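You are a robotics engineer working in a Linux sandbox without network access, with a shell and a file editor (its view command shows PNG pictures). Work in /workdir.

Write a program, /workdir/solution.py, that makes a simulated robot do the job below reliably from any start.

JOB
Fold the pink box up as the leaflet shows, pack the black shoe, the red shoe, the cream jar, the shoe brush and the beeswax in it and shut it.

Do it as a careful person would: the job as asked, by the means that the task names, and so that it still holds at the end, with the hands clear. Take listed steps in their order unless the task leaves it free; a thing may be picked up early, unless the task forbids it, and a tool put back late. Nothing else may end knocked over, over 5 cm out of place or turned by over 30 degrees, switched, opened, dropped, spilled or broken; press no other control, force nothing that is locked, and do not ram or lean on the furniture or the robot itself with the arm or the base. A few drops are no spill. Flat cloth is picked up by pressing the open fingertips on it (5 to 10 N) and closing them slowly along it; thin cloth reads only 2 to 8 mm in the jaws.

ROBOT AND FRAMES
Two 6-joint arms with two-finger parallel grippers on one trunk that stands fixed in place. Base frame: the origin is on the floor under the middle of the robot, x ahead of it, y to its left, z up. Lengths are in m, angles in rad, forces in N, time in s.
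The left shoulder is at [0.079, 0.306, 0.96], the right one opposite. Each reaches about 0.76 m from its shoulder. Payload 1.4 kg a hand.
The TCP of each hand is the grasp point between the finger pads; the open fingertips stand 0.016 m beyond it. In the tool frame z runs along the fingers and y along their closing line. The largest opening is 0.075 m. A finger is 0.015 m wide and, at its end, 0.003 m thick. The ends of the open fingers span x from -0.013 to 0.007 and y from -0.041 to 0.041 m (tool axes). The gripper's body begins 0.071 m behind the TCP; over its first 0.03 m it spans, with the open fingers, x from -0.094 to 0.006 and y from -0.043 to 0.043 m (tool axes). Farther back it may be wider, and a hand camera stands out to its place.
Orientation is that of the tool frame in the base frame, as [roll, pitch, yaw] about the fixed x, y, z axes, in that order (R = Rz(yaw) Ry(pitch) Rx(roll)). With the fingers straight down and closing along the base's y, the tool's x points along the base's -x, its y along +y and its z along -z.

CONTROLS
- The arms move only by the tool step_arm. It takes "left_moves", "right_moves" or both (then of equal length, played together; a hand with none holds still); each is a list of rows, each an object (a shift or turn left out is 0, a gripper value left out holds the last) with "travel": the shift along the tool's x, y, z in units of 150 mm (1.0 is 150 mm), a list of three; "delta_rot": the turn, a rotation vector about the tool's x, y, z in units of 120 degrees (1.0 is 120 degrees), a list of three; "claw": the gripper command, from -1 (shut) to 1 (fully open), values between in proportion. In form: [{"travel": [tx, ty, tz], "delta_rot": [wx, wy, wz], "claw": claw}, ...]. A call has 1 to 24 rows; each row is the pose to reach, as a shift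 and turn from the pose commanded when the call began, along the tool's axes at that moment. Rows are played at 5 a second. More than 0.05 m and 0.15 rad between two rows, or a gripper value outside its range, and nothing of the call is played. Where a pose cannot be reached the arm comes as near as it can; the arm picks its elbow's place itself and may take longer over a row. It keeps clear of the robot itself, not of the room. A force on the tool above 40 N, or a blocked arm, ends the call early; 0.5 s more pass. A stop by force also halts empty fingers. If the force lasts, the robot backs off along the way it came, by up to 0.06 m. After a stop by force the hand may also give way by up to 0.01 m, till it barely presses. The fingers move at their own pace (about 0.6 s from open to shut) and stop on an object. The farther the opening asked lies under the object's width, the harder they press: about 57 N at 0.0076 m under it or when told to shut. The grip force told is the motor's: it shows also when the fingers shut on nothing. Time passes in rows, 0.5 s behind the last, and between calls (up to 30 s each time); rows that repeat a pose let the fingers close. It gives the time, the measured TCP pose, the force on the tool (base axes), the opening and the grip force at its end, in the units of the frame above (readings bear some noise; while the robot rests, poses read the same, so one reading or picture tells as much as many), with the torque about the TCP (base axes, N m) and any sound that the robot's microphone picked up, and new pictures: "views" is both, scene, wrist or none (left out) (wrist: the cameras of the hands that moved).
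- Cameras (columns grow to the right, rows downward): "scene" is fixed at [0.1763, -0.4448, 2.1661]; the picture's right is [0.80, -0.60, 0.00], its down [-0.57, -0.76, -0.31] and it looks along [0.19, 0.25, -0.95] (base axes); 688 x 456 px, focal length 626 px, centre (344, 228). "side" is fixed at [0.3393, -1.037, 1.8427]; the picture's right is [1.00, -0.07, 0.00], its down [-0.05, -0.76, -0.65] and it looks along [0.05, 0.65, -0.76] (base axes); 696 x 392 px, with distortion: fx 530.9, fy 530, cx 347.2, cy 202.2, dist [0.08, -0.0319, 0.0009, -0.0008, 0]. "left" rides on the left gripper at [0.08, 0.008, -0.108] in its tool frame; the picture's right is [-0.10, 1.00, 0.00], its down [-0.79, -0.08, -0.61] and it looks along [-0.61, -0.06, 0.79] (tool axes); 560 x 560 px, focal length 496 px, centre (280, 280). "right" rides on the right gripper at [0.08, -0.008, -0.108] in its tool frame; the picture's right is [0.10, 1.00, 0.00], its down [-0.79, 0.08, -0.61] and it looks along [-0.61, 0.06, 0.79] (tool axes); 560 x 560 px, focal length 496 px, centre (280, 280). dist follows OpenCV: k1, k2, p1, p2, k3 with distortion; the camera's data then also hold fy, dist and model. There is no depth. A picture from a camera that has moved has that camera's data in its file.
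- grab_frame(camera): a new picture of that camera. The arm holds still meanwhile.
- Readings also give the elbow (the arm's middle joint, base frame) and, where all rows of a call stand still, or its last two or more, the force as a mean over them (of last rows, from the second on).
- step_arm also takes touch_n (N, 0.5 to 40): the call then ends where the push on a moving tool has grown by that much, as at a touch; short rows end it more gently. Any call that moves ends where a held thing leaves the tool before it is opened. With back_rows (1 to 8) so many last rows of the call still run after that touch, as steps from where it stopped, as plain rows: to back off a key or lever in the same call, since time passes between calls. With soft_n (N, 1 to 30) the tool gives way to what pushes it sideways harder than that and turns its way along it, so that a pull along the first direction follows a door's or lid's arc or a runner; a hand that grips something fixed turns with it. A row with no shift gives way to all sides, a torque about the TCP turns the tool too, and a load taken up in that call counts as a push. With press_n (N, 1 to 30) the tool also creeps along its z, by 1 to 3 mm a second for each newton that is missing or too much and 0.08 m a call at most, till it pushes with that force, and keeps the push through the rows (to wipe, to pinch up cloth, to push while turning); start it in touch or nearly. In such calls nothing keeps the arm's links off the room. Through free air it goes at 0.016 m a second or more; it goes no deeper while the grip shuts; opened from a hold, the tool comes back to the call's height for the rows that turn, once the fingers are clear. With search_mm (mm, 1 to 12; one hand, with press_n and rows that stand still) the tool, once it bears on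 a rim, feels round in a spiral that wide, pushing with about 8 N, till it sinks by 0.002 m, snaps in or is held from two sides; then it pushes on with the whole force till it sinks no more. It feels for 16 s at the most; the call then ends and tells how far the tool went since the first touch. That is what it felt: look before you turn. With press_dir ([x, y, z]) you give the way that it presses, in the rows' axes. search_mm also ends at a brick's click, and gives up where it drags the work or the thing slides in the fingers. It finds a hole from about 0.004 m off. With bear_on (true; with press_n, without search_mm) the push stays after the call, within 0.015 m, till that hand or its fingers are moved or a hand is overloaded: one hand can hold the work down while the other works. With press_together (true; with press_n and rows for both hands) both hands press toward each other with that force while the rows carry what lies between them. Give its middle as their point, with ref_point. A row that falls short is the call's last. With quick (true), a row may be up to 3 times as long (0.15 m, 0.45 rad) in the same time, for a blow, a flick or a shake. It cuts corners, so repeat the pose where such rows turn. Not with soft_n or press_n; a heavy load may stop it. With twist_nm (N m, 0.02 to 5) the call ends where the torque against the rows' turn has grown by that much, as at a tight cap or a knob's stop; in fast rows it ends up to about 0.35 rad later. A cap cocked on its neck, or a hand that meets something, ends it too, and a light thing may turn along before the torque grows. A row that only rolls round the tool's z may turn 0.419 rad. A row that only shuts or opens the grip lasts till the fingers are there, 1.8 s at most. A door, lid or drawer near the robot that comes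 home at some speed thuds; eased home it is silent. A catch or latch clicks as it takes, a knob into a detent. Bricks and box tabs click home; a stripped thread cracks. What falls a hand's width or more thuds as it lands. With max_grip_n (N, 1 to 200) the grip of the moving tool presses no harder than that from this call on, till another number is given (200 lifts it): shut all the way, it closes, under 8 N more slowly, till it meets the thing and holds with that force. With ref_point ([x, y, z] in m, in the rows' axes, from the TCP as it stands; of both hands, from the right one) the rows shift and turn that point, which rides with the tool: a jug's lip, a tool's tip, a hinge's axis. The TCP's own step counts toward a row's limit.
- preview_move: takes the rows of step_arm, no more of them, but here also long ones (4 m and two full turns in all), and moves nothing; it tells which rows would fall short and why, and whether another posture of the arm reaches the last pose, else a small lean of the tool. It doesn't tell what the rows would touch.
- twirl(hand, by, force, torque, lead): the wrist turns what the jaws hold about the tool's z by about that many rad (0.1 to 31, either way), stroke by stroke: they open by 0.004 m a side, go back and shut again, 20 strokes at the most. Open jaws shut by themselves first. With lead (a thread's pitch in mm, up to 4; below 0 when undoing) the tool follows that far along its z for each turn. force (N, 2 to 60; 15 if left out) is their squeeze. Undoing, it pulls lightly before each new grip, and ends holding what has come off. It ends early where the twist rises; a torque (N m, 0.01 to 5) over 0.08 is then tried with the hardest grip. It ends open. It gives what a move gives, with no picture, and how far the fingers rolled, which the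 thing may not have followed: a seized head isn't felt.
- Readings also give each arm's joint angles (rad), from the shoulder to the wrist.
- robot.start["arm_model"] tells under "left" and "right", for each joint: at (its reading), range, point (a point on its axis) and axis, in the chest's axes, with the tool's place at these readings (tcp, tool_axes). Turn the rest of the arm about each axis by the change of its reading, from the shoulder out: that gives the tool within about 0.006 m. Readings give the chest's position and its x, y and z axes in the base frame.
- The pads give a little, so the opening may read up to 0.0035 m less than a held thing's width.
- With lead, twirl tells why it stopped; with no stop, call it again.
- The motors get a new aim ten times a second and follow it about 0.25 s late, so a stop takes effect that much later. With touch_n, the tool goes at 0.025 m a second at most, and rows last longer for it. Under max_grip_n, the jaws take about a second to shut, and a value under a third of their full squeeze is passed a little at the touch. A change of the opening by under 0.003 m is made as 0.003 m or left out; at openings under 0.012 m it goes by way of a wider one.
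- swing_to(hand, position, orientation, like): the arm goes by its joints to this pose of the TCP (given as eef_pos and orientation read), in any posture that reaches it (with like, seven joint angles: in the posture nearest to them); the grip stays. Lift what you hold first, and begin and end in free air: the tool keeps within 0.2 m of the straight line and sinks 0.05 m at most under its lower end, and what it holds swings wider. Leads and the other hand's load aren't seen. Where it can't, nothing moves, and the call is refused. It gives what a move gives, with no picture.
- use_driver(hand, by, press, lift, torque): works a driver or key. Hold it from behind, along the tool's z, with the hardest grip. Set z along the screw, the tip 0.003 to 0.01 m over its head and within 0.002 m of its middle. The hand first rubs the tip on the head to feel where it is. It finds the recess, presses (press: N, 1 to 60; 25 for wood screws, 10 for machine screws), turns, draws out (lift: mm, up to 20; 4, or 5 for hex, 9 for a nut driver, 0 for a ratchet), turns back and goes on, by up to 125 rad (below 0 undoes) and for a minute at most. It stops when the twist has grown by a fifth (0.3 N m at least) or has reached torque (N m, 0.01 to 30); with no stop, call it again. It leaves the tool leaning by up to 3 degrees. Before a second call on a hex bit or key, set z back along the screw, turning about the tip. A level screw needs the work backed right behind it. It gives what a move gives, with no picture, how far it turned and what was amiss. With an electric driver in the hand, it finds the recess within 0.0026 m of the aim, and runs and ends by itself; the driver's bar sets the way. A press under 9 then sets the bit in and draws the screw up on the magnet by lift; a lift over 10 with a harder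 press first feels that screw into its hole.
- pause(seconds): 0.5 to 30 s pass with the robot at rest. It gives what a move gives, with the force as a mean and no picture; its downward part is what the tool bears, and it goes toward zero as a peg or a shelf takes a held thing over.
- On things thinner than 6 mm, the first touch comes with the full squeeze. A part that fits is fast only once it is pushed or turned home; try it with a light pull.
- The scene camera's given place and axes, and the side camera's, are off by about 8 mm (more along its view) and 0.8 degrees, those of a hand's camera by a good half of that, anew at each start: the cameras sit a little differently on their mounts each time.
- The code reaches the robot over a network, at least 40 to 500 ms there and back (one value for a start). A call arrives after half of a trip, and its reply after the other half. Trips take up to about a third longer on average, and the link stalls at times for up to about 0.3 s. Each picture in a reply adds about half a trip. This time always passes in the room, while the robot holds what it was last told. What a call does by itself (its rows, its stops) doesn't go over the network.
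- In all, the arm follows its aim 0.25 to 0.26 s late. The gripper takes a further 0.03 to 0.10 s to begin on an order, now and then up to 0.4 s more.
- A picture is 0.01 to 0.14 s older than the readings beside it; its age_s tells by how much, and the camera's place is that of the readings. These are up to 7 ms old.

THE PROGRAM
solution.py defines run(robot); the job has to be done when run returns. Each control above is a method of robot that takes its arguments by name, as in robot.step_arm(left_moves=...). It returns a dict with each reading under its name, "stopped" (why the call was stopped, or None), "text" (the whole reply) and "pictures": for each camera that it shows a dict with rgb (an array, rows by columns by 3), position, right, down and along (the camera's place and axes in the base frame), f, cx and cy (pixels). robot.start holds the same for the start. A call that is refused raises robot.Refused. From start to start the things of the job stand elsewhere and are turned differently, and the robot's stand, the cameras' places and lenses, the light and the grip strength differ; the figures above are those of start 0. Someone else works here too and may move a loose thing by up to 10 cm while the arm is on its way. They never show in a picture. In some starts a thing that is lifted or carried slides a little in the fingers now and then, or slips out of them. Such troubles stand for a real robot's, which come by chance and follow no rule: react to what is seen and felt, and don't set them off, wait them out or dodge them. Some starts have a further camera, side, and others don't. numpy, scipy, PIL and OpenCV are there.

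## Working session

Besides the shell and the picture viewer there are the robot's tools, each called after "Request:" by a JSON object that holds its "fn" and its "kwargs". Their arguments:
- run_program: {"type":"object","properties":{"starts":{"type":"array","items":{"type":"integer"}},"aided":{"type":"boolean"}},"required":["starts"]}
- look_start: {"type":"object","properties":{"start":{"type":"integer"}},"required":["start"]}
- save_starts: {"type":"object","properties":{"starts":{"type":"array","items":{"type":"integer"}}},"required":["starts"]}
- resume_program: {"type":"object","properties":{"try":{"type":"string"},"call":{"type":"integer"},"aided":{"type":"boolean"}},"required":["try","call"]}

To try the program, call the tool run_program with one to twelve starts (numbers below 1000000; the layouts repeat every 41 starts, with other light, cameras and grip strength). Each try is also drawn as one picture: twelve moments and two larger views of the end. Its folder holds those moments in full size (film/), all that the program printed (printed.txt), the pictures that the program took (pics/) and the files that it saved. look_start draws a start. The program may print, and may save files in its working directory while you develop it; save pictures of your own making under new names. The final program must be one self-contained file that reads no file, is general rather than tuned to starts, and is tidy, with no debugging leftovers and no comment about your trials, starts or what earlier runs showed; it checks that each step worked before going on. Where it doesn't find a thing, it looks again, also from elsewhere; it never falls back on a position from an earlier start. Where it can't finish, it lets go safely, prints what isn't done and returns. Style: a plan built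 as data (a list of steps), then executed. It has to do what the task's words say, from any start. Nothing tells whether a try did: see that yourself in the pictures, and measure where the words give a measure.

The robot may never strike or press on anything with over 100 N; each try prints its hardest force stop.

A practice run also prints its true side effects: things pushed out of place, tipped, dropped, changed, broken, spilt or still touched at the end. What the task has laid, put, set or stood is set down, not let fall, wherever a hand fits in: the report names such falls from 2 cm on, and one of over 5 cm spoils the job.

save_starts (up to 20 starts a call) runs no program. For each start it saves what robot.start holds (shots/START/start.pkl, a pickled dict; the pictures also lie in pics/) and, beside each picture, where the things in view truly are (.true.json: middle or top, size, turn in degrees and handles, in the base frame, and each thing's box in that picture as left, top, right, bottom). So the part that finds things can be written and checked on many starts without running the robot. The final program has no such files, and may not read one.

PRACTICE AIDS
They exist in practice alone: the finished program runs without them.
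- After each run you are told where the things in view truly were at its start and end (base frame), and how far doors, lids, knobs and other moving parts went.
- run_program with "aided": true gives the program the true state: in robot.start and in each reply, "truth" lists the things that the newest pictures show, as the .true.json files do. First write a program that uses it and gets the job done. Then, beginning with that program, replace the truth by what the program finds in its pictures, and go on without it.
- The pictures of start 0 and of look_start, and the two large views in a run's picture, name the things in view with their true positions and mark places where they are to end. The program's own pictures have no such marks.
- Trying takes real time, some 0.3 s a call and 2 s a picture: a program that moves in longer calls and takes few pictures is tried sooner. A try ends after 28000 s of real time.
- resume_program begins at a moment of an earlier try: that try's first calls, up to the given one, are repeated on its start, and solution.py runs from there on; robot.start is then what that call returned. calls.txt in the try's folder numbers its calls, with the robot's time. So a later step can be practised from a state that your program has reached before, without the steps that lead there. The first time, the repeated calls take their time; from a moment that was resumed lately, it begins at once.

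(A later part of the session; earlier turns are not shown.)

```bash
cd /workdir && cat src/h_pack.py; grep -n -B12 -A6 Setback runs/098_start18/log.txt | cut -c1-160 | head -50;  grep -n -B12 -A6 Setback runs/098_start4/log.txt | cut -c1-160 | head -50
```

```text
# ---------------------------------------------------------------- handling the things

SLOTS = {"black shoe": (47, -24, 0), "red shoe": (47, 32, 0), "cream jar": (-82, -20, 0),
         "shoe brush": (-62, 40, 0), "beeswax": (-35, -20, 90)}
HOVER = 80.0


class Grasp(Way):
    """The jaws take a thing across, pitched along it. If they come skewed or tilted, they turn it their way as they shut."""

    def __init__(self, name, across, pitch, along, skew=0, tilt=0, play=15):
        long, wide, high = THINGS[name]
        self.frame, self.kind = np.eye(4), (across % 180 * (long > wide), pitch, along)
        self.width = long if abs(sin(across)) > 0.9 else wide
        self.gap = min(self.width / cos(skew) + 2 * play, OPEN)
        spot = shift(z=max(high / 2, 14, 12 + self.gap / 2 * abs(sin(tilt)))) @ rz(across) @ shift(along)
        hand = DOWN @ ry(pitch) @ shift(z=10 - TIP)
        self.held, self.turn = spot @ hand, rz(skew) @ spot @ rx(tilt) @ hand
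        self.cost = abs(pitch) / 10 + abs(skew) / 4 + abs(tilt) / 3 + abs(along) / 6 + (15 - play) / 4 + (self.width > wide)

    def at(self, height, gap):
        return Pose(self.frame @ shift(z=height) @ self.turn, gap)

    def outline(self):
        return [self.at(height, self.gap) for height in (HOVER, 35, 0)]


@functools.cache
def grasps(name, plain):
    """The ways to pick a thing up, plain or of all kinds, and the ways to set it down."""
    long, wide, _ = THINGS[name]
    turns = range(0, 360, 30 if long == wide else 90 if long < 60 else 180)
    choices = list(itertools.product(turns, range(-45, 46, 15), (0,) if plain or long < 60 else (0, -long // 5, long // 5)))
    skews = (0,) if long == wide else (0, -15, 15, -30, 30)
    manners = itertools.product(skews, (0,) if plain else (0, -12, 12, -24, 24), (15,) if plain else (15, 5))
    picks = [Grasp(name, *choice, *manner) for manner in manners for choice in choices]
    return Ways(picks, NOTHING), [Grasp(name, *choice, play=1) for choice in choices]


class Transfers:
    """The ways in which either hand can pick a thing up, to choose from for a goal."""

    def __init__(self, cell, name, obstacles):
        for plain in (True, False):
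            picks, places = grasps(name, plain)
            found = {arm: picks.open_to(arm, cell.things[name], obstacles, -3 if plain else 4) for arm in cell.arms.values()}
            self.hope = max((room - pick.cost for options in found.values() for pick, room, _ in options), default=-np.inf)
            if self.hope > 8:
                break
        self.allowance = np.clip(8 - self.hope, 0, 30)      # a thing that is hard to take is taken all the same
        self.hope, self.options, self.easy = self.hope + self.allowance, [], False
        for arm, options in found.items():
            best = {pick.kind: (room, pick.given(arm, cell.things[name])) for pick, room, _ in reversed(options)}
            if best:
                self.options.append((arm, best, Ways([place for place in places if place.kind in best], NOTHING)))
            self.easy |= plain and any(abs(pick.kind[1]) <= 15 and room > 7 for room, pick in best.values())

    def best(self, goal, obstacles, least, spare):
        """The best score above the least, and the pick and the place that have it."""
        best = least, []
        for arm, picks, places in self.options:
            for place, room, _ in places.open_to(arm, goal, obstacles, spare):
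                its_room, pick = picks[place.kind]
                score = min(min(room, its_room) - pick.cost + self.allowance, room)
                if score > best[0]:
                    best = score, [pick, place.given(arm, goal)]
        return best


def look_for(cell, view, name, expected):
    """A thing's pose near where it is expected, turned as little from that as can be. A grazing view tells nothing."""
    score, seen = see_thing(view, cell.world, name, [expected[:2, 3]], 26, expected[2, 3] - TABLE)
    print("  look", name, "%.2f" % score, None if seen is None else place_of(seen) - place_of(expected), "%.0f" % steepness(cell.world.camera(view)[:3, 3], expected[:3, 3]))  #D
    if score > LIKELY[name] and steepness(cell.world.camera(view)[:3, 3], expected[:3, 3]) > 38:
        return shift(*seen[:3, 3]) @ rz(place_of(expected)[2] + wrap(place_of(seen)[2] - place_of(expected)[2], min(LOOKS[name][3], 180)))


def pick_up(cell, name, pick):
    arm = pick.arm
    park(cell, OTHER[arm.hand])
    seen = look_for(cell, peek(arm, apply(pick.frame, (0, 0, 15)), pick.at(HOVER, OPEN).tool), name, pick.frame)
    if seen is None:
        del cell.things[name]
    expect(seen is not None and (apart(seen, pick.frame) < (20, 20)).all(), f"the {name} is not where it was")
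    pick.frame = cell.things[name] = seen
    above, near, down = pick.outline()
    travel(arm, above)
    arm.move(near.toward(down, -0.3))
    arm.settle(1.5)
    arm.move(down, step=12)
    show("astride", pick)
    expect(pick.miss()[2] < 6, f"the fingers came down on the {name}")
    arm.move(*[pick.at(0, 0.0)] * 7, max_grip_n=20)
    show("gripped", pick)
    expect(-10 < arm.gap() - pick.width < 6, f"the {name} is not between the jaws")
    arm.load = apply(inverse(pick.held), thing_points(name))
    arm.move(pick.at(15, 0.0), pick.at(50, 0.0), step=15, holding=True)


def set_down(cell, name, place):
    """Lower the thing to its place, allowing for how it has slid in the jaws. Tells whether it is seen to lie there."""
    arm, goal = place.arm, place.frame
    travel(arm, place.at(50, 0.0))
    arm.settle(1.5)
    expect(arm.gap() > 10, f"the {name} slipped from the jaws")
    held = arm.tool() @ inverse(place.held)
    held = box_at(*place_of(held)) @ shift(z=held[2, 3] - TABLE)
    seen = look_for(cell, cell.look(arm.hand), name, held)
    if seen is not None:
        slid, turned = apply(inverse(arm.tool()), seen[:3, 3]) - apply(inverse(arm.tool()), held[:3, 3]), apart(seen, held)[1]
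        if abs(slid[1]) < 5 and turned < 16 and max(length(slid), turned) > 3:
            place.frame = goal @ inverse(seen) @ held
    cell.things[name] = goal
    arm.move(place.at(40, 0.0), place.at(10, 0.0), place.at(-2, 0.0), step=10, holding=True)
    show("down", place)
    expect(place.miss()[2] < 7, f"the {name} did not come down to its place")
    gap = arm.gap() + 10
    arm.move(*[place.at(-1, gap)] * 3, max_grip_n=200)
    arm.load = None
    arm.move(place.at(35, gap), place.at(HOVER, gap), step=15)
    seen = look_for(cell, cell.look(arm.hand), name, goal)
    if seen is not None and (apart(seen, goal) < (20, 25)).all():
        cell.things[name] = seen
        return True
    return False


def slots(cell, name, box):
    """A thing's places in the box: one, or two while it is empty. At the first the shoes lie to the left."""
    ends = [np.sign(pose[0, 3] * SLOTS[other][0]) for other, pose in cell.packed.items()][:1]
    x, y, yaw = SLOTS[name]
    return [box @ shift(x * end, y, CARD) @ rz(yaw) for end in ends or np.copysign(1, box[1, 0]) * np.array([1, -1])]


def take_stock(cell):
    """Count as packed what lies in the folded box, near enough to its place there."""
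    box = cell.world.box()
    for name, pose in list(cell.things.items()) if cell.world.angle("inner wall") > 80 else ():
        if any((apart(pose, slot, min(LOOKS[name][3], 180)) < (22, 28)).all() for slot in slots(cell, name, box)):
            cell.packed[name] = shift(z=CARD) @ inverse(box) @ box_at(*place_of(cell.things.pop(name)))


def transfer(cell, name, pick, place):
    """Take a thing into the box or to another place on the table; if it will not go there, take it back."""
    pick_up(cell, name, pick)
    del cell.things[name]
    try:
        if set_down(cell, name, place):
            take_stock(cell)
    except (Stuck, cell.robot.Refused):
        cell.things.pop(name, None)
        if pick.arm.load is not None and pick.arm.gap() > 10:
            set_down(cell, name, pick)
        raise
    cell.put_aside.add(name)


class Space:
    """The part of the table that the box and the hands are going to need."""

    def __init__(self, cell, boxes, poses=()):
        points = surface(cell.world.angles(), lowest=0)
        floor = np.r_[points[points[:, 2] < 50, :2], grid(range(-100, 101, 25), range(-50, 51, 25))]
        floor = apply(np.array([cell.world.box(), *boxes]), np.c_[floor, np.zeros(len(floor))])[..., :2]
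        self.floor, self.poses = cKDTree(floor.reshape(-1, 2)), stack(poses) if poses else None

    def room(self, points):
        """How much room a thing, given as points, leaves."""
        room = self.floor.query(points[:, :2])[0].min() - 14
        return room if self.poses is None else min(room, hand_clearance(self.poses.tool, self.poses.gap, points).min() - 6)


def ways_aside(cell, name, space):
    """The pick and place that take a thing out of a space: far from the table's middle, but in easy reach."""
    obstacles = cell.obstacles(name)
    goals = box_at(*grid(np.arange(cell.near_edge + 34, 600, 25), np.arange(cell.left_edge - 34, -600, -25), range(0, 180, 30)).T)
    points = apply(goals, thing_points(name)[::3])
    crowding = np.maximum(45 - cKDTree(obstacles).query(points, distance_upper_bound=50)[0].min(1), 0)
    reach = np.min([length(goals[:, :2, 3] - foot[:2, 3]) for foot in FOOT.values()], 0)
    costs = np.maximum(400 - length(goals[:, :2, 3] - (390, 0)), 0) / 15 + crowding / 4 + np.maximum(abs(reach - 340) - 120, 0) / 8
    usable = (cell.inside_table(points).min(1) > 8) & (crowding < 25) & (space.floor.query(points[..., :2], distance_upper_bound=30)[0].min(1) > 24)
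    transfers, best = Transfers(cell, name, obstacles), (-np.inf, [])
    for i in sorted(np.flatnonzero(usable), key=costs.__getitem__):
        if min(transfers.hope, 14) - costs[i] <= best[0]:
            break
        if space.room(points[i]) > 10:
            score, ways = transfers.best(goals[i], obstacles, max(best[0] + costs[i], 0), -10)
            best = max(best, (min(score, 14) - costs[i] if ways else -np.inf, ways), key=lambda option: option[0])
    if best[1]: print("== aside", name, "%.0f" % best[0], best[1][0].arm.hand, place_of(cell.things[name]), place_of(best[1][1].frame))  #D
    return best[1]


def make_room(cell, space):
    """Put aside what lies in a space; tells whether anything did."""
    rooms = {name: space.room(apply(pose, thing_points(name))) for name, pose in cell.things.items()}
    crowding = sorted((name for name in rooms if rooms[name] < 0), key=rooms.get, reverse=True)
    for name in crowding:
        ways = ways_aside(cell, name, space)
        expect(ways, f"there is no place to put the {name} aside")
        transfer(cell, name, *ways)
    return bool(crowding)


26-    see 39 scene 0.97
27-    see 39 scene 0.97
28-    see 40 scene 0.97
29-  survey [373.1 -75.8  -2.7]  | 369 -78 z741 yaw-2 t0  missing [] bla[ 5 -2] red[5 2] cre[2 1] sho[2 0] bee[3 0]
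30-== STAGE 1 fold up the sides
31-CHECKPOINT 0040 call 40 t57 cpu9
32-== station [370. -75. 120.] 2.74
33-== leg [373.1 -75.8  -2.7] [370.9 -75.2  85.7] 19 of 26 [(array([105.,  88.]), 15), (array([-100., -140.]), 0)]
34-== aside beeswax 14 right [ 436. -295.   40.] [ 427. -402.   90.]
35-  look beeswax 0.90 [1. 0. 5.] 64
36-  47 astride miss [ 1.  -1.2  0.4] P [-0.   0.  -0.2] g75 
37-  48 gripped miss [-0.1 -0.7 -0.7] P [-0.3 -0.2  0.5] g56 
38:Setback: the beeswax is not between the jaws
39-    see 57 scene 0.97
40-  survey [373.1 -75.8  -2.7]  | 369 -78 z741 yaw-2 t0  missing [] bla[ 4 -2] red[5 2] cre[2 1] sho[2 0] bee[ 4 -1]
34-== leg [ 320.9 -144.9 -170.8] [ 300.  120. -117.] 26 of 31 [(array([-100., -140.]), 0), (array([-95., 130.]), 30)]
35-== aside cream jar 14 right [ 513. -238.    8.] [ 369. -479.    0.]
36-  look cream jar 0.83 [ 1.  0. -2.] 68
37-  44 astride miss [ 0.6 -0.   1.2] P [-0.1 -0.  -0.3] g75 
38-  45 gripped miss [-1.  -0.3 -2.2] P [-0.2  0.2  0.8] g42 
39-  look cream jar 0.60 [ 4.  -1.  -6.1] 58
40-  51 down miss [ 0.1 -1.5  1.8] P [-0.2 -0.3 -0.8] g42 
41-  look cream jar 0.78 [-2. -1. -4.] 68
42-== aside black shoe 14 right [ 447.  128. -146.] [ 444. -529.   60.]
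43-  look black shoe 0.65 [-3.  0.  0.] 50
44-  62 astride miss [ 0.8  0.3 -0.5] P [ 0.1 -0.2  0.3] g75 
45-  63 gripped miss [-0.1  0.6 -2.6] P [-0.3 -0.5  1. ] g26 
46:Setback: the black shoe is not between the jaws
47-    see 72 scene 1.00
48-  survey [ 320.9 -145.  -170.8]  | 318 -143 z741 yaw-171 t0  missing [] bla[ 0 -2] red[1 1] sho[ 3 -1] bee[3 0] cre[4 1]
```

```bash
cd /workdir && grep -n "^THINGS" -A6 src/*.py; cat src/d_things.py | head -75; cat vdev.py; ls runs/098_start4/ runs/098_start4/pics | head -60
```

```text
src/a_geom.py:24:THINGS = {"black shoe": (112, 45, 30), "red shoe": (112, 45, 30), "cream jar": (44, 44, 30),
src/a_geom.py-25-          "shoe brush": (85, 26, 26), "beeswax": (50, 30, 22)}
src/a_geom.py-26-ROUNDNESS = {"black shoe": 2.5, "red shoe": 2.5, "cream jar": 2}       # the norm in which an outline is a circle
src/a_geom.py-27-
src/a_geom.py-28-
src/a_geom.py-29-class Stuck(Exception):
src/a_geom.py-30-    """A step cannot be finished."""
# ---------------------------------------------------------------- seeing the table and what stands on it

def _prism(outline, *heights):
    return [(x, y, z) for x, y in outline for z in heights]


def _oblong(half_length, half_width):
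    return [(half_length, half_width), (-half_length, half_width), (-half_length, -half_width), (half_length, -half_width)]


def _circle(radius):
    return [(radius * cos(angle), radius * sin(angle)) for angle in range(0, 360, 15)]


def _symmetric(half):
    return half + [(x, -y) for x, y in half]


# A colour is ranges of redness, yellowness and brightness, against the table's.
SHOE = (_prism([(-54, 6), (-44, 13), (20, 19), (42, 12), (56, -3), (44, -18), (24, -22), (-44, -12), (-54, -6)], 3, 12)
        + _prism(_symmetric([(-57, 3), (-45, 13), (5, 14), (32, 4)]), 27))
INSOLE = (((0.01, 0.14), (-0.09, 0.06), (0.55, 9)),
          [_prism(_symmetric([(-54, 7), (-44, 14), (-14, 15)]), 27), _prism(_symmetric([(-8, 15), (3, 12), (14, 7)]), 27)])
LABEL = (((-0.06, 0.09), (-0.1, 0.1), (0.5, 9)), [_prism(_circle(17), 30)])

# Each thing's telling colour, the part that has it, the patches on top that have another, and its symmetry in degrees.
LOOKS = {"black shoe": (((-1, 0.1), (-1, 1), (-1, 0.56)), SHOE, INSOLE, 360),
         "red shoe": (((0.26, 1), (-0.2, 0.15), (0.1, 9)), SHOE, INSOLE, 360),
         "cream jar": (((-0.1, 0.25), (0.065, 1), (0.15, 9)), _prism(_circle(22), 22, 30), LABEL, 1),
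         "shoe brush": (((0.04, 0.2), (0.08, 0.28), (0.4, 9)), _prism(_oblong(42, 13), 12, 25), (None, []), 180),
         "beeswax": (((0, 0.22), (0.27, 1), (0.15, 9)), _prism(_oblong(25, 15), 0, 22), (None, []), 180)}
SURE = {"black shoe": 0.42, "red shoe": 0.4, "cream jar": 0.36, "shoe brush": 0.6, "beeswax": 0.6}     # matches good enough
LIKELY = {name: 0.7 * match for name, match in SURE.items()}                                        # where a thing is expected

# The leaflet leans back; three of its drawings tell its place (up its face, and to the left).
LEAFLET_FACE = ry(-58)
LEAFLET_DRAWINGS = np.array([[(44, 200), (81, 149), (67, 109), (20, 159)], [(43, 80), (86, 21), (69, -26), (13, 33)],
                             [(78, -106), (78, -145), (12, -145), (12, -106)]])
LEAFLET = np.r_[apply(LEAFLET_FACE, grid(np.linspace(0, 297, 16), np.linspace(-212, 212, 22), [0])),
                grid(range(20, 161, 20), (-212, 212), [0])]


def from_above(view, world, image, xs, ys, height=0.0):
    """An image resampled on a level plane over the table, its rows along x."""
    points = np.stack(np.meshgrid(xs, ys, [TABLE + height], indexing="ij"), -1)[:, :, 0]
    pixels = view.pixels(apply(inverse(world.camera(view)), points)).astype(np.float32)
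    return cv2.remap(image, pixels[..., 0], pixels[..., 1], cv2.INTER_LINEAR)


def match_thing(view, world, name, centre, reach, yaws, grain, floor):
    """The best match (0 to 1) of a thing's look round a place, and the thing's pose there."""
    colour, body, (patch_colour, patches), _ = LOOKS[name]
    half, height = int((THINGS[name][0] / 2 + 28) / grain), floor + THINGS[name][2] - 3
    steps = np.arange(-half - reach // grain, half + reach // grain + 1) * grain
    in_view, coloured, pale = (from_above(view, world, image, centre[0] + steps, centre[1] + steps, height)
                               for image in (view.unhidden, view.votes(colour), view.votes(patch_colour or colour)))
    eye = world.camera(view)[:3, 3] - (*centre, TABLE)

    def drawn(points, yaw):
        rays = apply(shift(z=floor) @ rz(yaw), points) - eye
        spots = (eye + rays * (height - eye[2]) / rays[:, 2:])[:, 1::-1] / grain + half
        hull = cv2.convexHull(np.round(16 * spots).astype(np.int32))
        return cv2.fillConvexPoly(np.zeros((2 * half + 1,) * 2, np.uint8), hull, 1, shift=4)

    def share(votes, part):
        """The share of a part that has the votes, of as much of it as is in view; under half of it is too little."""
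        part = (part / part.sum()).astype(np.float32)
        seen = 1 if in_view.all() else np.maximum(cv2.matchTemplate(in_view, part, cv2.TM_CCORR), 0.5)
        return cv2.matchTemplate(votes, part, cv2.TM_CCORR) / seen / 2 + 0.5

    best = (0.0, None)
    for yaw in yaws if (coloured > 0).sum() * grain ** 2 > 100 else ():
        inside, patch = drawn(body, yaw), sum(drawn(patch, yaw) for patch in patches)
        around = (cv2.distanceTransform(1 - inside, cv2.DIST_L2, 3) < 9 / grain) > inside
        scores = share(coloured, inside > patch) * share(-coloured, around) ** 2 * (share(pale, patch) if patches else 1)
import pickle,glob,json,sys,os
os.environ['OMP_NUM_THREADS']='1'
exec('\n'.join(l for f in sorted(glob.glob('/workdir/src/*.py')) for l in open(f).read().split('\n') if not l.endswith('#D')))
np.set_printoptions(precision=1,suppress=True,linewidth=200)
def start_view(n):
    s=pickle.load(open(f'shots/{n}/start.pkl','rb')); v=View('scene',s['pictures']['scene']); v.raw=s['pictures']['scene']['rgb']
    T={t['name']:t for t in json.load(open(f'shots/{n}/pics/000_scene.true.json'))['things']}
    return s,v,T
def saved_view(f):
    d=pickle.load(open(f,'rb')); rgb=d['rgb'] if 'rgb' in d else cv2.imdecode(d['png'],1)
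    v=View(d['camera'],dict(f=d['focal'],cx=d['centre'][0],cy=d['centre'][1],right=(1,0,0),down=(0,1,0),along=(0,0,1),position=(0,0,0),rgb=rgb))
    v.mount,v.joints,v.gap,v.raw=d['mount'],d['joints'],d['gap'],rgb
    W=World(); W.state,W.covariance=d['state'].copy(),d['cov'].copy()
    return v,W,d
def V(run,start,call): return saved_view(f'runs/{run:03d}_start{start}/view_{call:04d}.pkl')
def mont(I,cols,name='v/a.png',size=None):
    I=[np.clip(i,0,255).astype(np.uint8) for i in I]; I=[i if i.ndim==3 else np.dstack([i]*3) for i in I]
    size=size or I[0].shape[1::-1]; I=[cv2.resize(i,size,interpolation=cv2.INTER_AREA) if i.shape[1::-1]!=size else i for i in I]; I+=[I[0]*0]*(-len(I)%cols)
    cv2.imwrite(name,np.vstack([np.hstack(I[k:k+cols]) for k in range(0,len(I),cols)])[...,::-1])
def overlay(v,W,k=1):
    im=cv2.resize(v.raw,None,fx=k,fy=k,interpolation=cv2.INTER_CUBIC); tc=inverse(W.camera(v))
    for n,p in W.panels().items():
        pts=apply(tc@p,[(x,y,1.5) for x,y in PANELS[n][3]])
        if (pts[:,2]>20).all(): cv2.polylines(im,[np.round(((v.pixels(pts)+.5)*k-.5)*16).astype(np.int32)],True,(0,255,0),1,cv2.LINE_AA,4)
    return im
def crop(v,W,centre,half,k=3,im=None):
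    c=v.pixels(apply(inverse(W.camera(v)),np.array(centre,float)))
    return cv2.resize(cv2.getRectSubPix(v.raw if im is None else im,(2*half,2*half),tuple(map(float,c))),None,fx=k,fy=k,interpolation=cv2.INTER_CUBIC)
def cal_view(n,Ws=[None]):
    if Ws[0] is None: Ws[0]=pickle.load(open('v/worlds.pkl','rb'))
    s,v,T=start_view(n); W=World(); W.state,W.covariance=Ws[0][n][0].copy(),Ws[0][n][1].copy(); return s,v,T,W
def true_pose(t,name):
    x,y,z=np.array(t['centre'])*1000; return shift(x,y,z-THINGS[name][2]/2)@rz(t['yaw']+(90 if 'shoe' in name[-4:] else 0))
runs/098_start4/:
calls.txt
ck_0038.pkl
ck_0072.pkl
film
film.png
log.txt
pics
printed.txt
solution.py
view_0003.pkl
view_0005.pkl
view_0007.pkl
view_0009.pkl
view_0011.pkl
view_0013.pkl
view_0015.pkl
view_0017.pkl
view_0019.pkl
view_0020.pkl
view_0021.pkl
view_0023.pkl
view_0025.pkl
view_0027.pkl
view_0029.pkl
view_0031.pkl
view_0033.pkl
view_0035.pkl
view_0037.pkl
view_0038.pkl
view_0040.pkl
view_0050.pkl
view_0054.pkl
view_0057.pkl
view_0072.pkl

runs/098_start4/pics:
000_left.json
000_left.png
000_right.json
000_right.png
000_scene.json
000_scene.png
000_side.json
000_side.png
003_scene.json
003_scene.png
006_left.json
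006_left.png
008_left.json
008_left.png
010_left.json
010_left.png
013_left.json
013_left.png
015_left.json
015_left.png
018_left.json
018_left.png
020_left.json
```

```bash
cd /workdir && python3 - <<'E'
from vdev import *
I=[]
for c in (57,72):
    v,W,d=V(98,4,c); I.append(cv2.resize(v.raw,(688,456)) if v.camera!='scene' else v.raw)
    t=d['truth']['black shoe']; print(c,v.camera,np.array(t['centre'])*1000,t['yaw'],t.get('tilt'), {n:place_of(p) for n,p in d['things'].items()}.get('black shoe'))
mont(I,2)
E
sed -n 55,66p runs/098_start4/calls.txt | cut -c1-200; sleep 20; cat v/alldry.out
```

```text
57 right [446. 130. 755.] 124.0 0 [ 447.  128. -146.]
72 scene [395. 102. 755.] 111.0 0 [ 444.  128. -146.]
55 93.7 s swing_to
56 95.0 s step_arm
57 95.4 s grab_frame
58 97.1 s swing_to
59 98.4 s step_arm
60 99.5 s step_arm
61 100.6 s step_arm
62 102.3 s step_arm
63 107.8 s step_arm
64 109.5 s step_arm
65 111.0 s step_arm
66 112.4 s step_arm
0 ok | calls 439 cpu 13 legs 7 aside 6 setbacks 0 long 0 scores 21 15 14 14 22 20 19 16 17 22 17 15 19 21 15 15 13 12 17 15
1 ok | calls 427 cpu 13 legs 6 aside 1 setbacks 0 long 0 scores 20 18 14 14 22 18 20 16 13 22 17 15 19 21 13 15 15 9 15
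2 ok | calls 442 cpu 13 legs 7 aside 2 setbacks 0 long 0 scores 20 17 14 14 22 22 19 17 14 22 17 15 19 22 21 15 13 13 15
3 ok | calls 492 cpu 17 legs 10 aside 12 setbacks 0 long 0 scores 22 22 14 14 22 22 20 17 13 20 17 15 19 22 19 13 12 13 12 15 15
4 ok | calls 482 cpu 22 legs 10 aside 3 setbacks 0 long 0 scores 19 16 14 14 22 18 20 22 13 20 17 15 17 20 20 15 13 11 15
5 ok | calls 469 cpu 25 legs 9 aside 3 setbacks 0 long 0 scores 17 16 14 14 22 22 19 17 14 22 17 15 19 20 21 15 13 13 15
6 ok | calls 477 cpu 56 legs 9 aside 7 setbacks 0 long 0 scores 20 14 12 14 22 22 20 17 13 22 17 15 19 19 20 12 20 12 17 15 15
7 ok | calls 447 cpu 47 legs 7 aside 4 setbacks 0 long 0 scores 20 17 14 14 22 22 19 17 14 22 17 15 19 21 15 12 17 16 13 15
8 ok | calls 449 cpu 49 legs 8 aside 2 setbacks 0 long 0 scores 21 17 14 14 22 19 19 16 13 22 17 15 19 22 19 14 13 11 15
9 ok | calls 469 cpu 66 legs 10 aside 2 setbacks 1 long 0 scores 20 15 14 14 22 19 22 16 13 22 17 15 19 13 18 21 18 9 15
10 ok | calls 457 cpu 26 legs 8 aside 7 setbacks 0 long 0 scores 18 16 14 14 22 22 19 17 14 22 17 15 19 22 21 13 13 12 17 15
11 ok | calls 472 cpu 23 legs 10 aside 6 setbacks 0 long 0 scores 21 15 14 14 22 20 19 16 18 22 17 15 19 22 19 15 12 17 15 15
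12 ok | calls 443 cpu 21 legs 7 aside 2 setbacks 0 long 0 scores 20 14 12 14 22 22 19 16 13 22 17 15 20 20 16 13 10 9 15
13 ok | calls 461 cpu 16 legs 9 aside 3 setbacks 0 long 0 scores 22 22 14 14 22 22 19 16 18 22 17 15 19 22 21 17 15 15 15
14 ok | calls 434 cpu 16 legs 7 aside 1 setbacks 0 long 0 scores 17 20 14 11 19 15 22 19 18 22 17 15 19 21 20 15 13 13 15
15 ok | calls 442 cpu 20 legs 8 aside 2 setbacks 0 long 0 scores 22 20 14 14 22 19 22 17 14 22 17 15 19 22 17 14 13 15 15
16 ok | calls 451 cpu 21 legs 9 aside 2 setbacks 0 long 0 scores 17 17 14 14 22 22 19 17 14 22 17 15 19 22 21 17 13 10 15
17 ok | calls 473 cpu 18 legs 11 aside 2 setbacks 0 long 0 scores 21 14 17 14 19 15 18 22 18 22 17 15 19 20 21 15 13 13 15
18 ok | calls 437 cpu 16 legs 6 aside 6 setbacks 0 long 0 scores 13 14 12 14 22 22 22 17 14 22 17 15 19 22 17 20 13 12 20 15
19 ok | calls 434 cpu 19 legs 6 aside 6 setbacks 0 long 0 scores 20 17 14 14 22 19 19 16 13 22 17 15 19 20 21 15 13 12 17 15
20 ok | calls 454 cpu 19 legs 9 aside 2 setbacks 0 long 0 scores 20 17 14 14 22 22 19 17 14 22 17 15 19 20 17 20 15 13 15
21 ok | calls 479 cpu 18 legs 7 aside 8 setbacks 0 long 0 scores 17 21 14 11 22 22 19 16 13 22 17 15 16 22 18 15 13 12 15 15
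22 ok | calls 439 cpu 15 legs 8 aside 1 setbacks 0 long 0 scores 22 17 14 14 18 20 20 16 13 22 17 15 20 18 22 18 16 13 15
23 ok | calls 481 cpu 24 legs 8 aside 17 setbacks 0 long 0 scores 20 14 11 14 22 22 20 17 13 20 17 15 19 17 21 12 13 12 17 12 15 15
24 ok | calls 442 cpu 20 legs 7 aside 2 setbacks 0 long 0 scores 17 14 12 14 22 22 17 16 13 22 17 15 19 22 19 15 15 15 15
25 ok | calls 465 cpu 22 legs 9 aside 7 setbacks 0 long 0 scores 20 14 11 14 22 22 20 17 13 20 17 15 19 20 21 15 13 12 13 15
26 ok | calls 408 cpu 15 legs 5 aside 0 setbacks 0 long 0 scores 20 17 14 14 22 19 19 16 13 22 17 15 19 22 19 15 13 13 15
27 ok | calls 413 cpu 14 legs 6 aside 0 setbacks 0 long 0 scores 20 16 14 14 22 19 19 16 13 22 17 15 19 22 21 15 13 13 15
28 ok | calls 435 cpu 16 legs 7 aside 2 setbacks 0 long 0 scores 20 16 14 11 22 19 22 16 13 22 17 15 19 22 21 13 13 13 15
29 ok | calls 460 cpu 19 legs 10 aside 2 setbacks 0 long 0 scores 20 14 11 14 22 22 20 17 13 22 17 15 19 17 21 15 13 11 15
30 ok | calls 442 cpu 19 legs 8 aside 3 setbacks 0 long 0 scores 17 17 14 14 22 22 19 17 14 22 17 15 19 21 16 15 13 11 15
31 ok | calls 487 cpu 18 legs 9 aside 4 setbacks 0 long 0 scores 19 14 14 14 18 19 22 17 18 22 17 15 18 20 22 15 15 11 15
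32 ok | calls 443 cpu 18 legs 7 aside 2 setbacks 0 long 0 scores 17 20 14 11 22 22 19 16 18 22 17 15 19 21 16 15 13 11 15
33 ok | calls 428 cpu 21 legs 7 aside 1 setbacks 0 long 0 scores 20 16 14 14 22 19 22 16 13 22 17 15 19 22 21 17 15 13 15
34 ok | calls 440 cpu 20 legs 7 aside 2 setbacks 0 long 0 scores 20 16 14 11 22 22 19 16 13 22 17 15 19 22 21 13 13 11 15
35 ok | calls 443 cpu 19 legs 7 aside 2 setbacks 0 long 0 scores 20 14 12 14 22 22 19 16 18 22 17 15 19 19 21 15 13 13 15
36 ok | calls 455 cpu 17 legs 7 aside 3 setbacks 0 long 0 scores 20 19 14 14 22 22 20 16 16 22 17 15 19 22 17 17 15 13 15
37 Not done: pack the things; shut the lid | calls 387 cpu 20 legs 6 aside 2 setbacks 9 long 0 scores 20 18 14 14 22 19 19 16 13 22 17 15 19 21 17 15 
38 ok | calls 452 cpu 17 legs 7 aside 7 setbacks 0 long 0 scores 21 15 14 14 22 20 19 16 17 22 17 15 19 18 21 13 13 12 17 15
39 ok | calls 436 cpu 17 legs 8 aside 1 setbacks 0 long 0 scores 18 16 14 14 22 22 19 17 14 22 17 15 19 21 17 14 9 15 15
40 ok | calls 477 cpu 16 legs 10 aside 3 setbacks 0 long 0 scores 21 17 14 14 22 20 17 19 17 22 17 15 19 20 19 13 12 11 15
```

View /workdir/v/a.png

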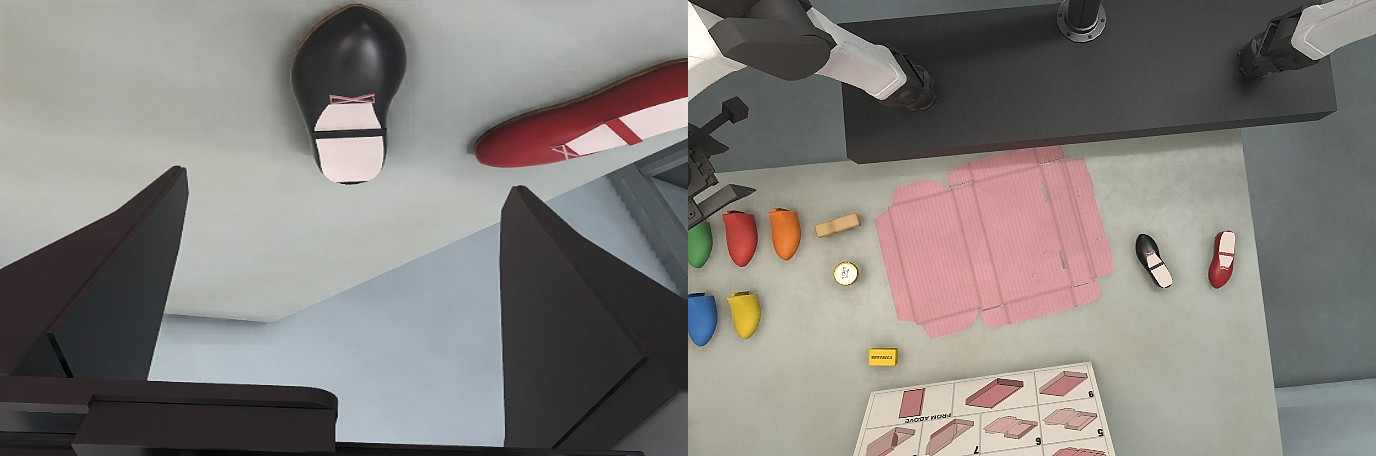

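```bash
cd /workdir && ls runs/098_start4/film; cat runs/098_start4/printed.txt | tail -30 | cut -c1-220; grep -n "!!" runs/098_start4/log.txt | cut -c1-200 | head
```

```text
00_0s.png
01_11s.png
02_29s.png
03_30s.png
04_37s.png
05_47s.png
06_62s.png
07_75s.png
08_87s.png
09_100s.png
10_122s.png
11_123s.png
Setback: the black shoe is not between the jaws
Traceback (most recent call last):
  File "solution.py", line 2465, in run
    if not finish(cell, advance, steps):
           ~~~~~~^^^^^^^^^^^^^^^^^^^^^^
  File "solution.py", line 2450, in finish
    advance(cell, [step for step in steps if not step.done(cell)])
    ~~~~~~~^^^^^^^^^^^^^^^^^^^^^^^^^^^^^^^^^^^^^^^^^^^^^^^^^^^^^^^
  File "solution.py", line 2532, in _deveasiest
    checkpoint(cell, '%04d' % DEV.calls); return _easiest(cell, steps)
    ~~~~~~~~~~^^^^^^^^^^^^^^^^^^^^^^^^^^
  File "solution.py", line 2519, in checkpoint
    pickle.dump(d, open('ck_%s.pkl' % name, 'wb')); print('CHECKPOINT', name, 'call', DEV.calls, 't%.0f' % cell.readings['time'], 'cpu%.0f' % (time.process_time() - DEV.t0))
    ~~~~~~~~~~~^^^^^^^^^^^^^^^^^^^^^^^^^^^^^^^^^^^
_pickle.PicklingError: Can't pickle <class '<run_path>.Pose'>: import of module '<run_path>' failed
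```

```bash
cd /workdir && sed -i 's/expect(-10 < arm.gap() - pick.width < 6,/expect(-10 < arm.gap() - pick.width < 9,/' src/h_pack.py
./mk.sh empty.py
```

```text
(no output)
```

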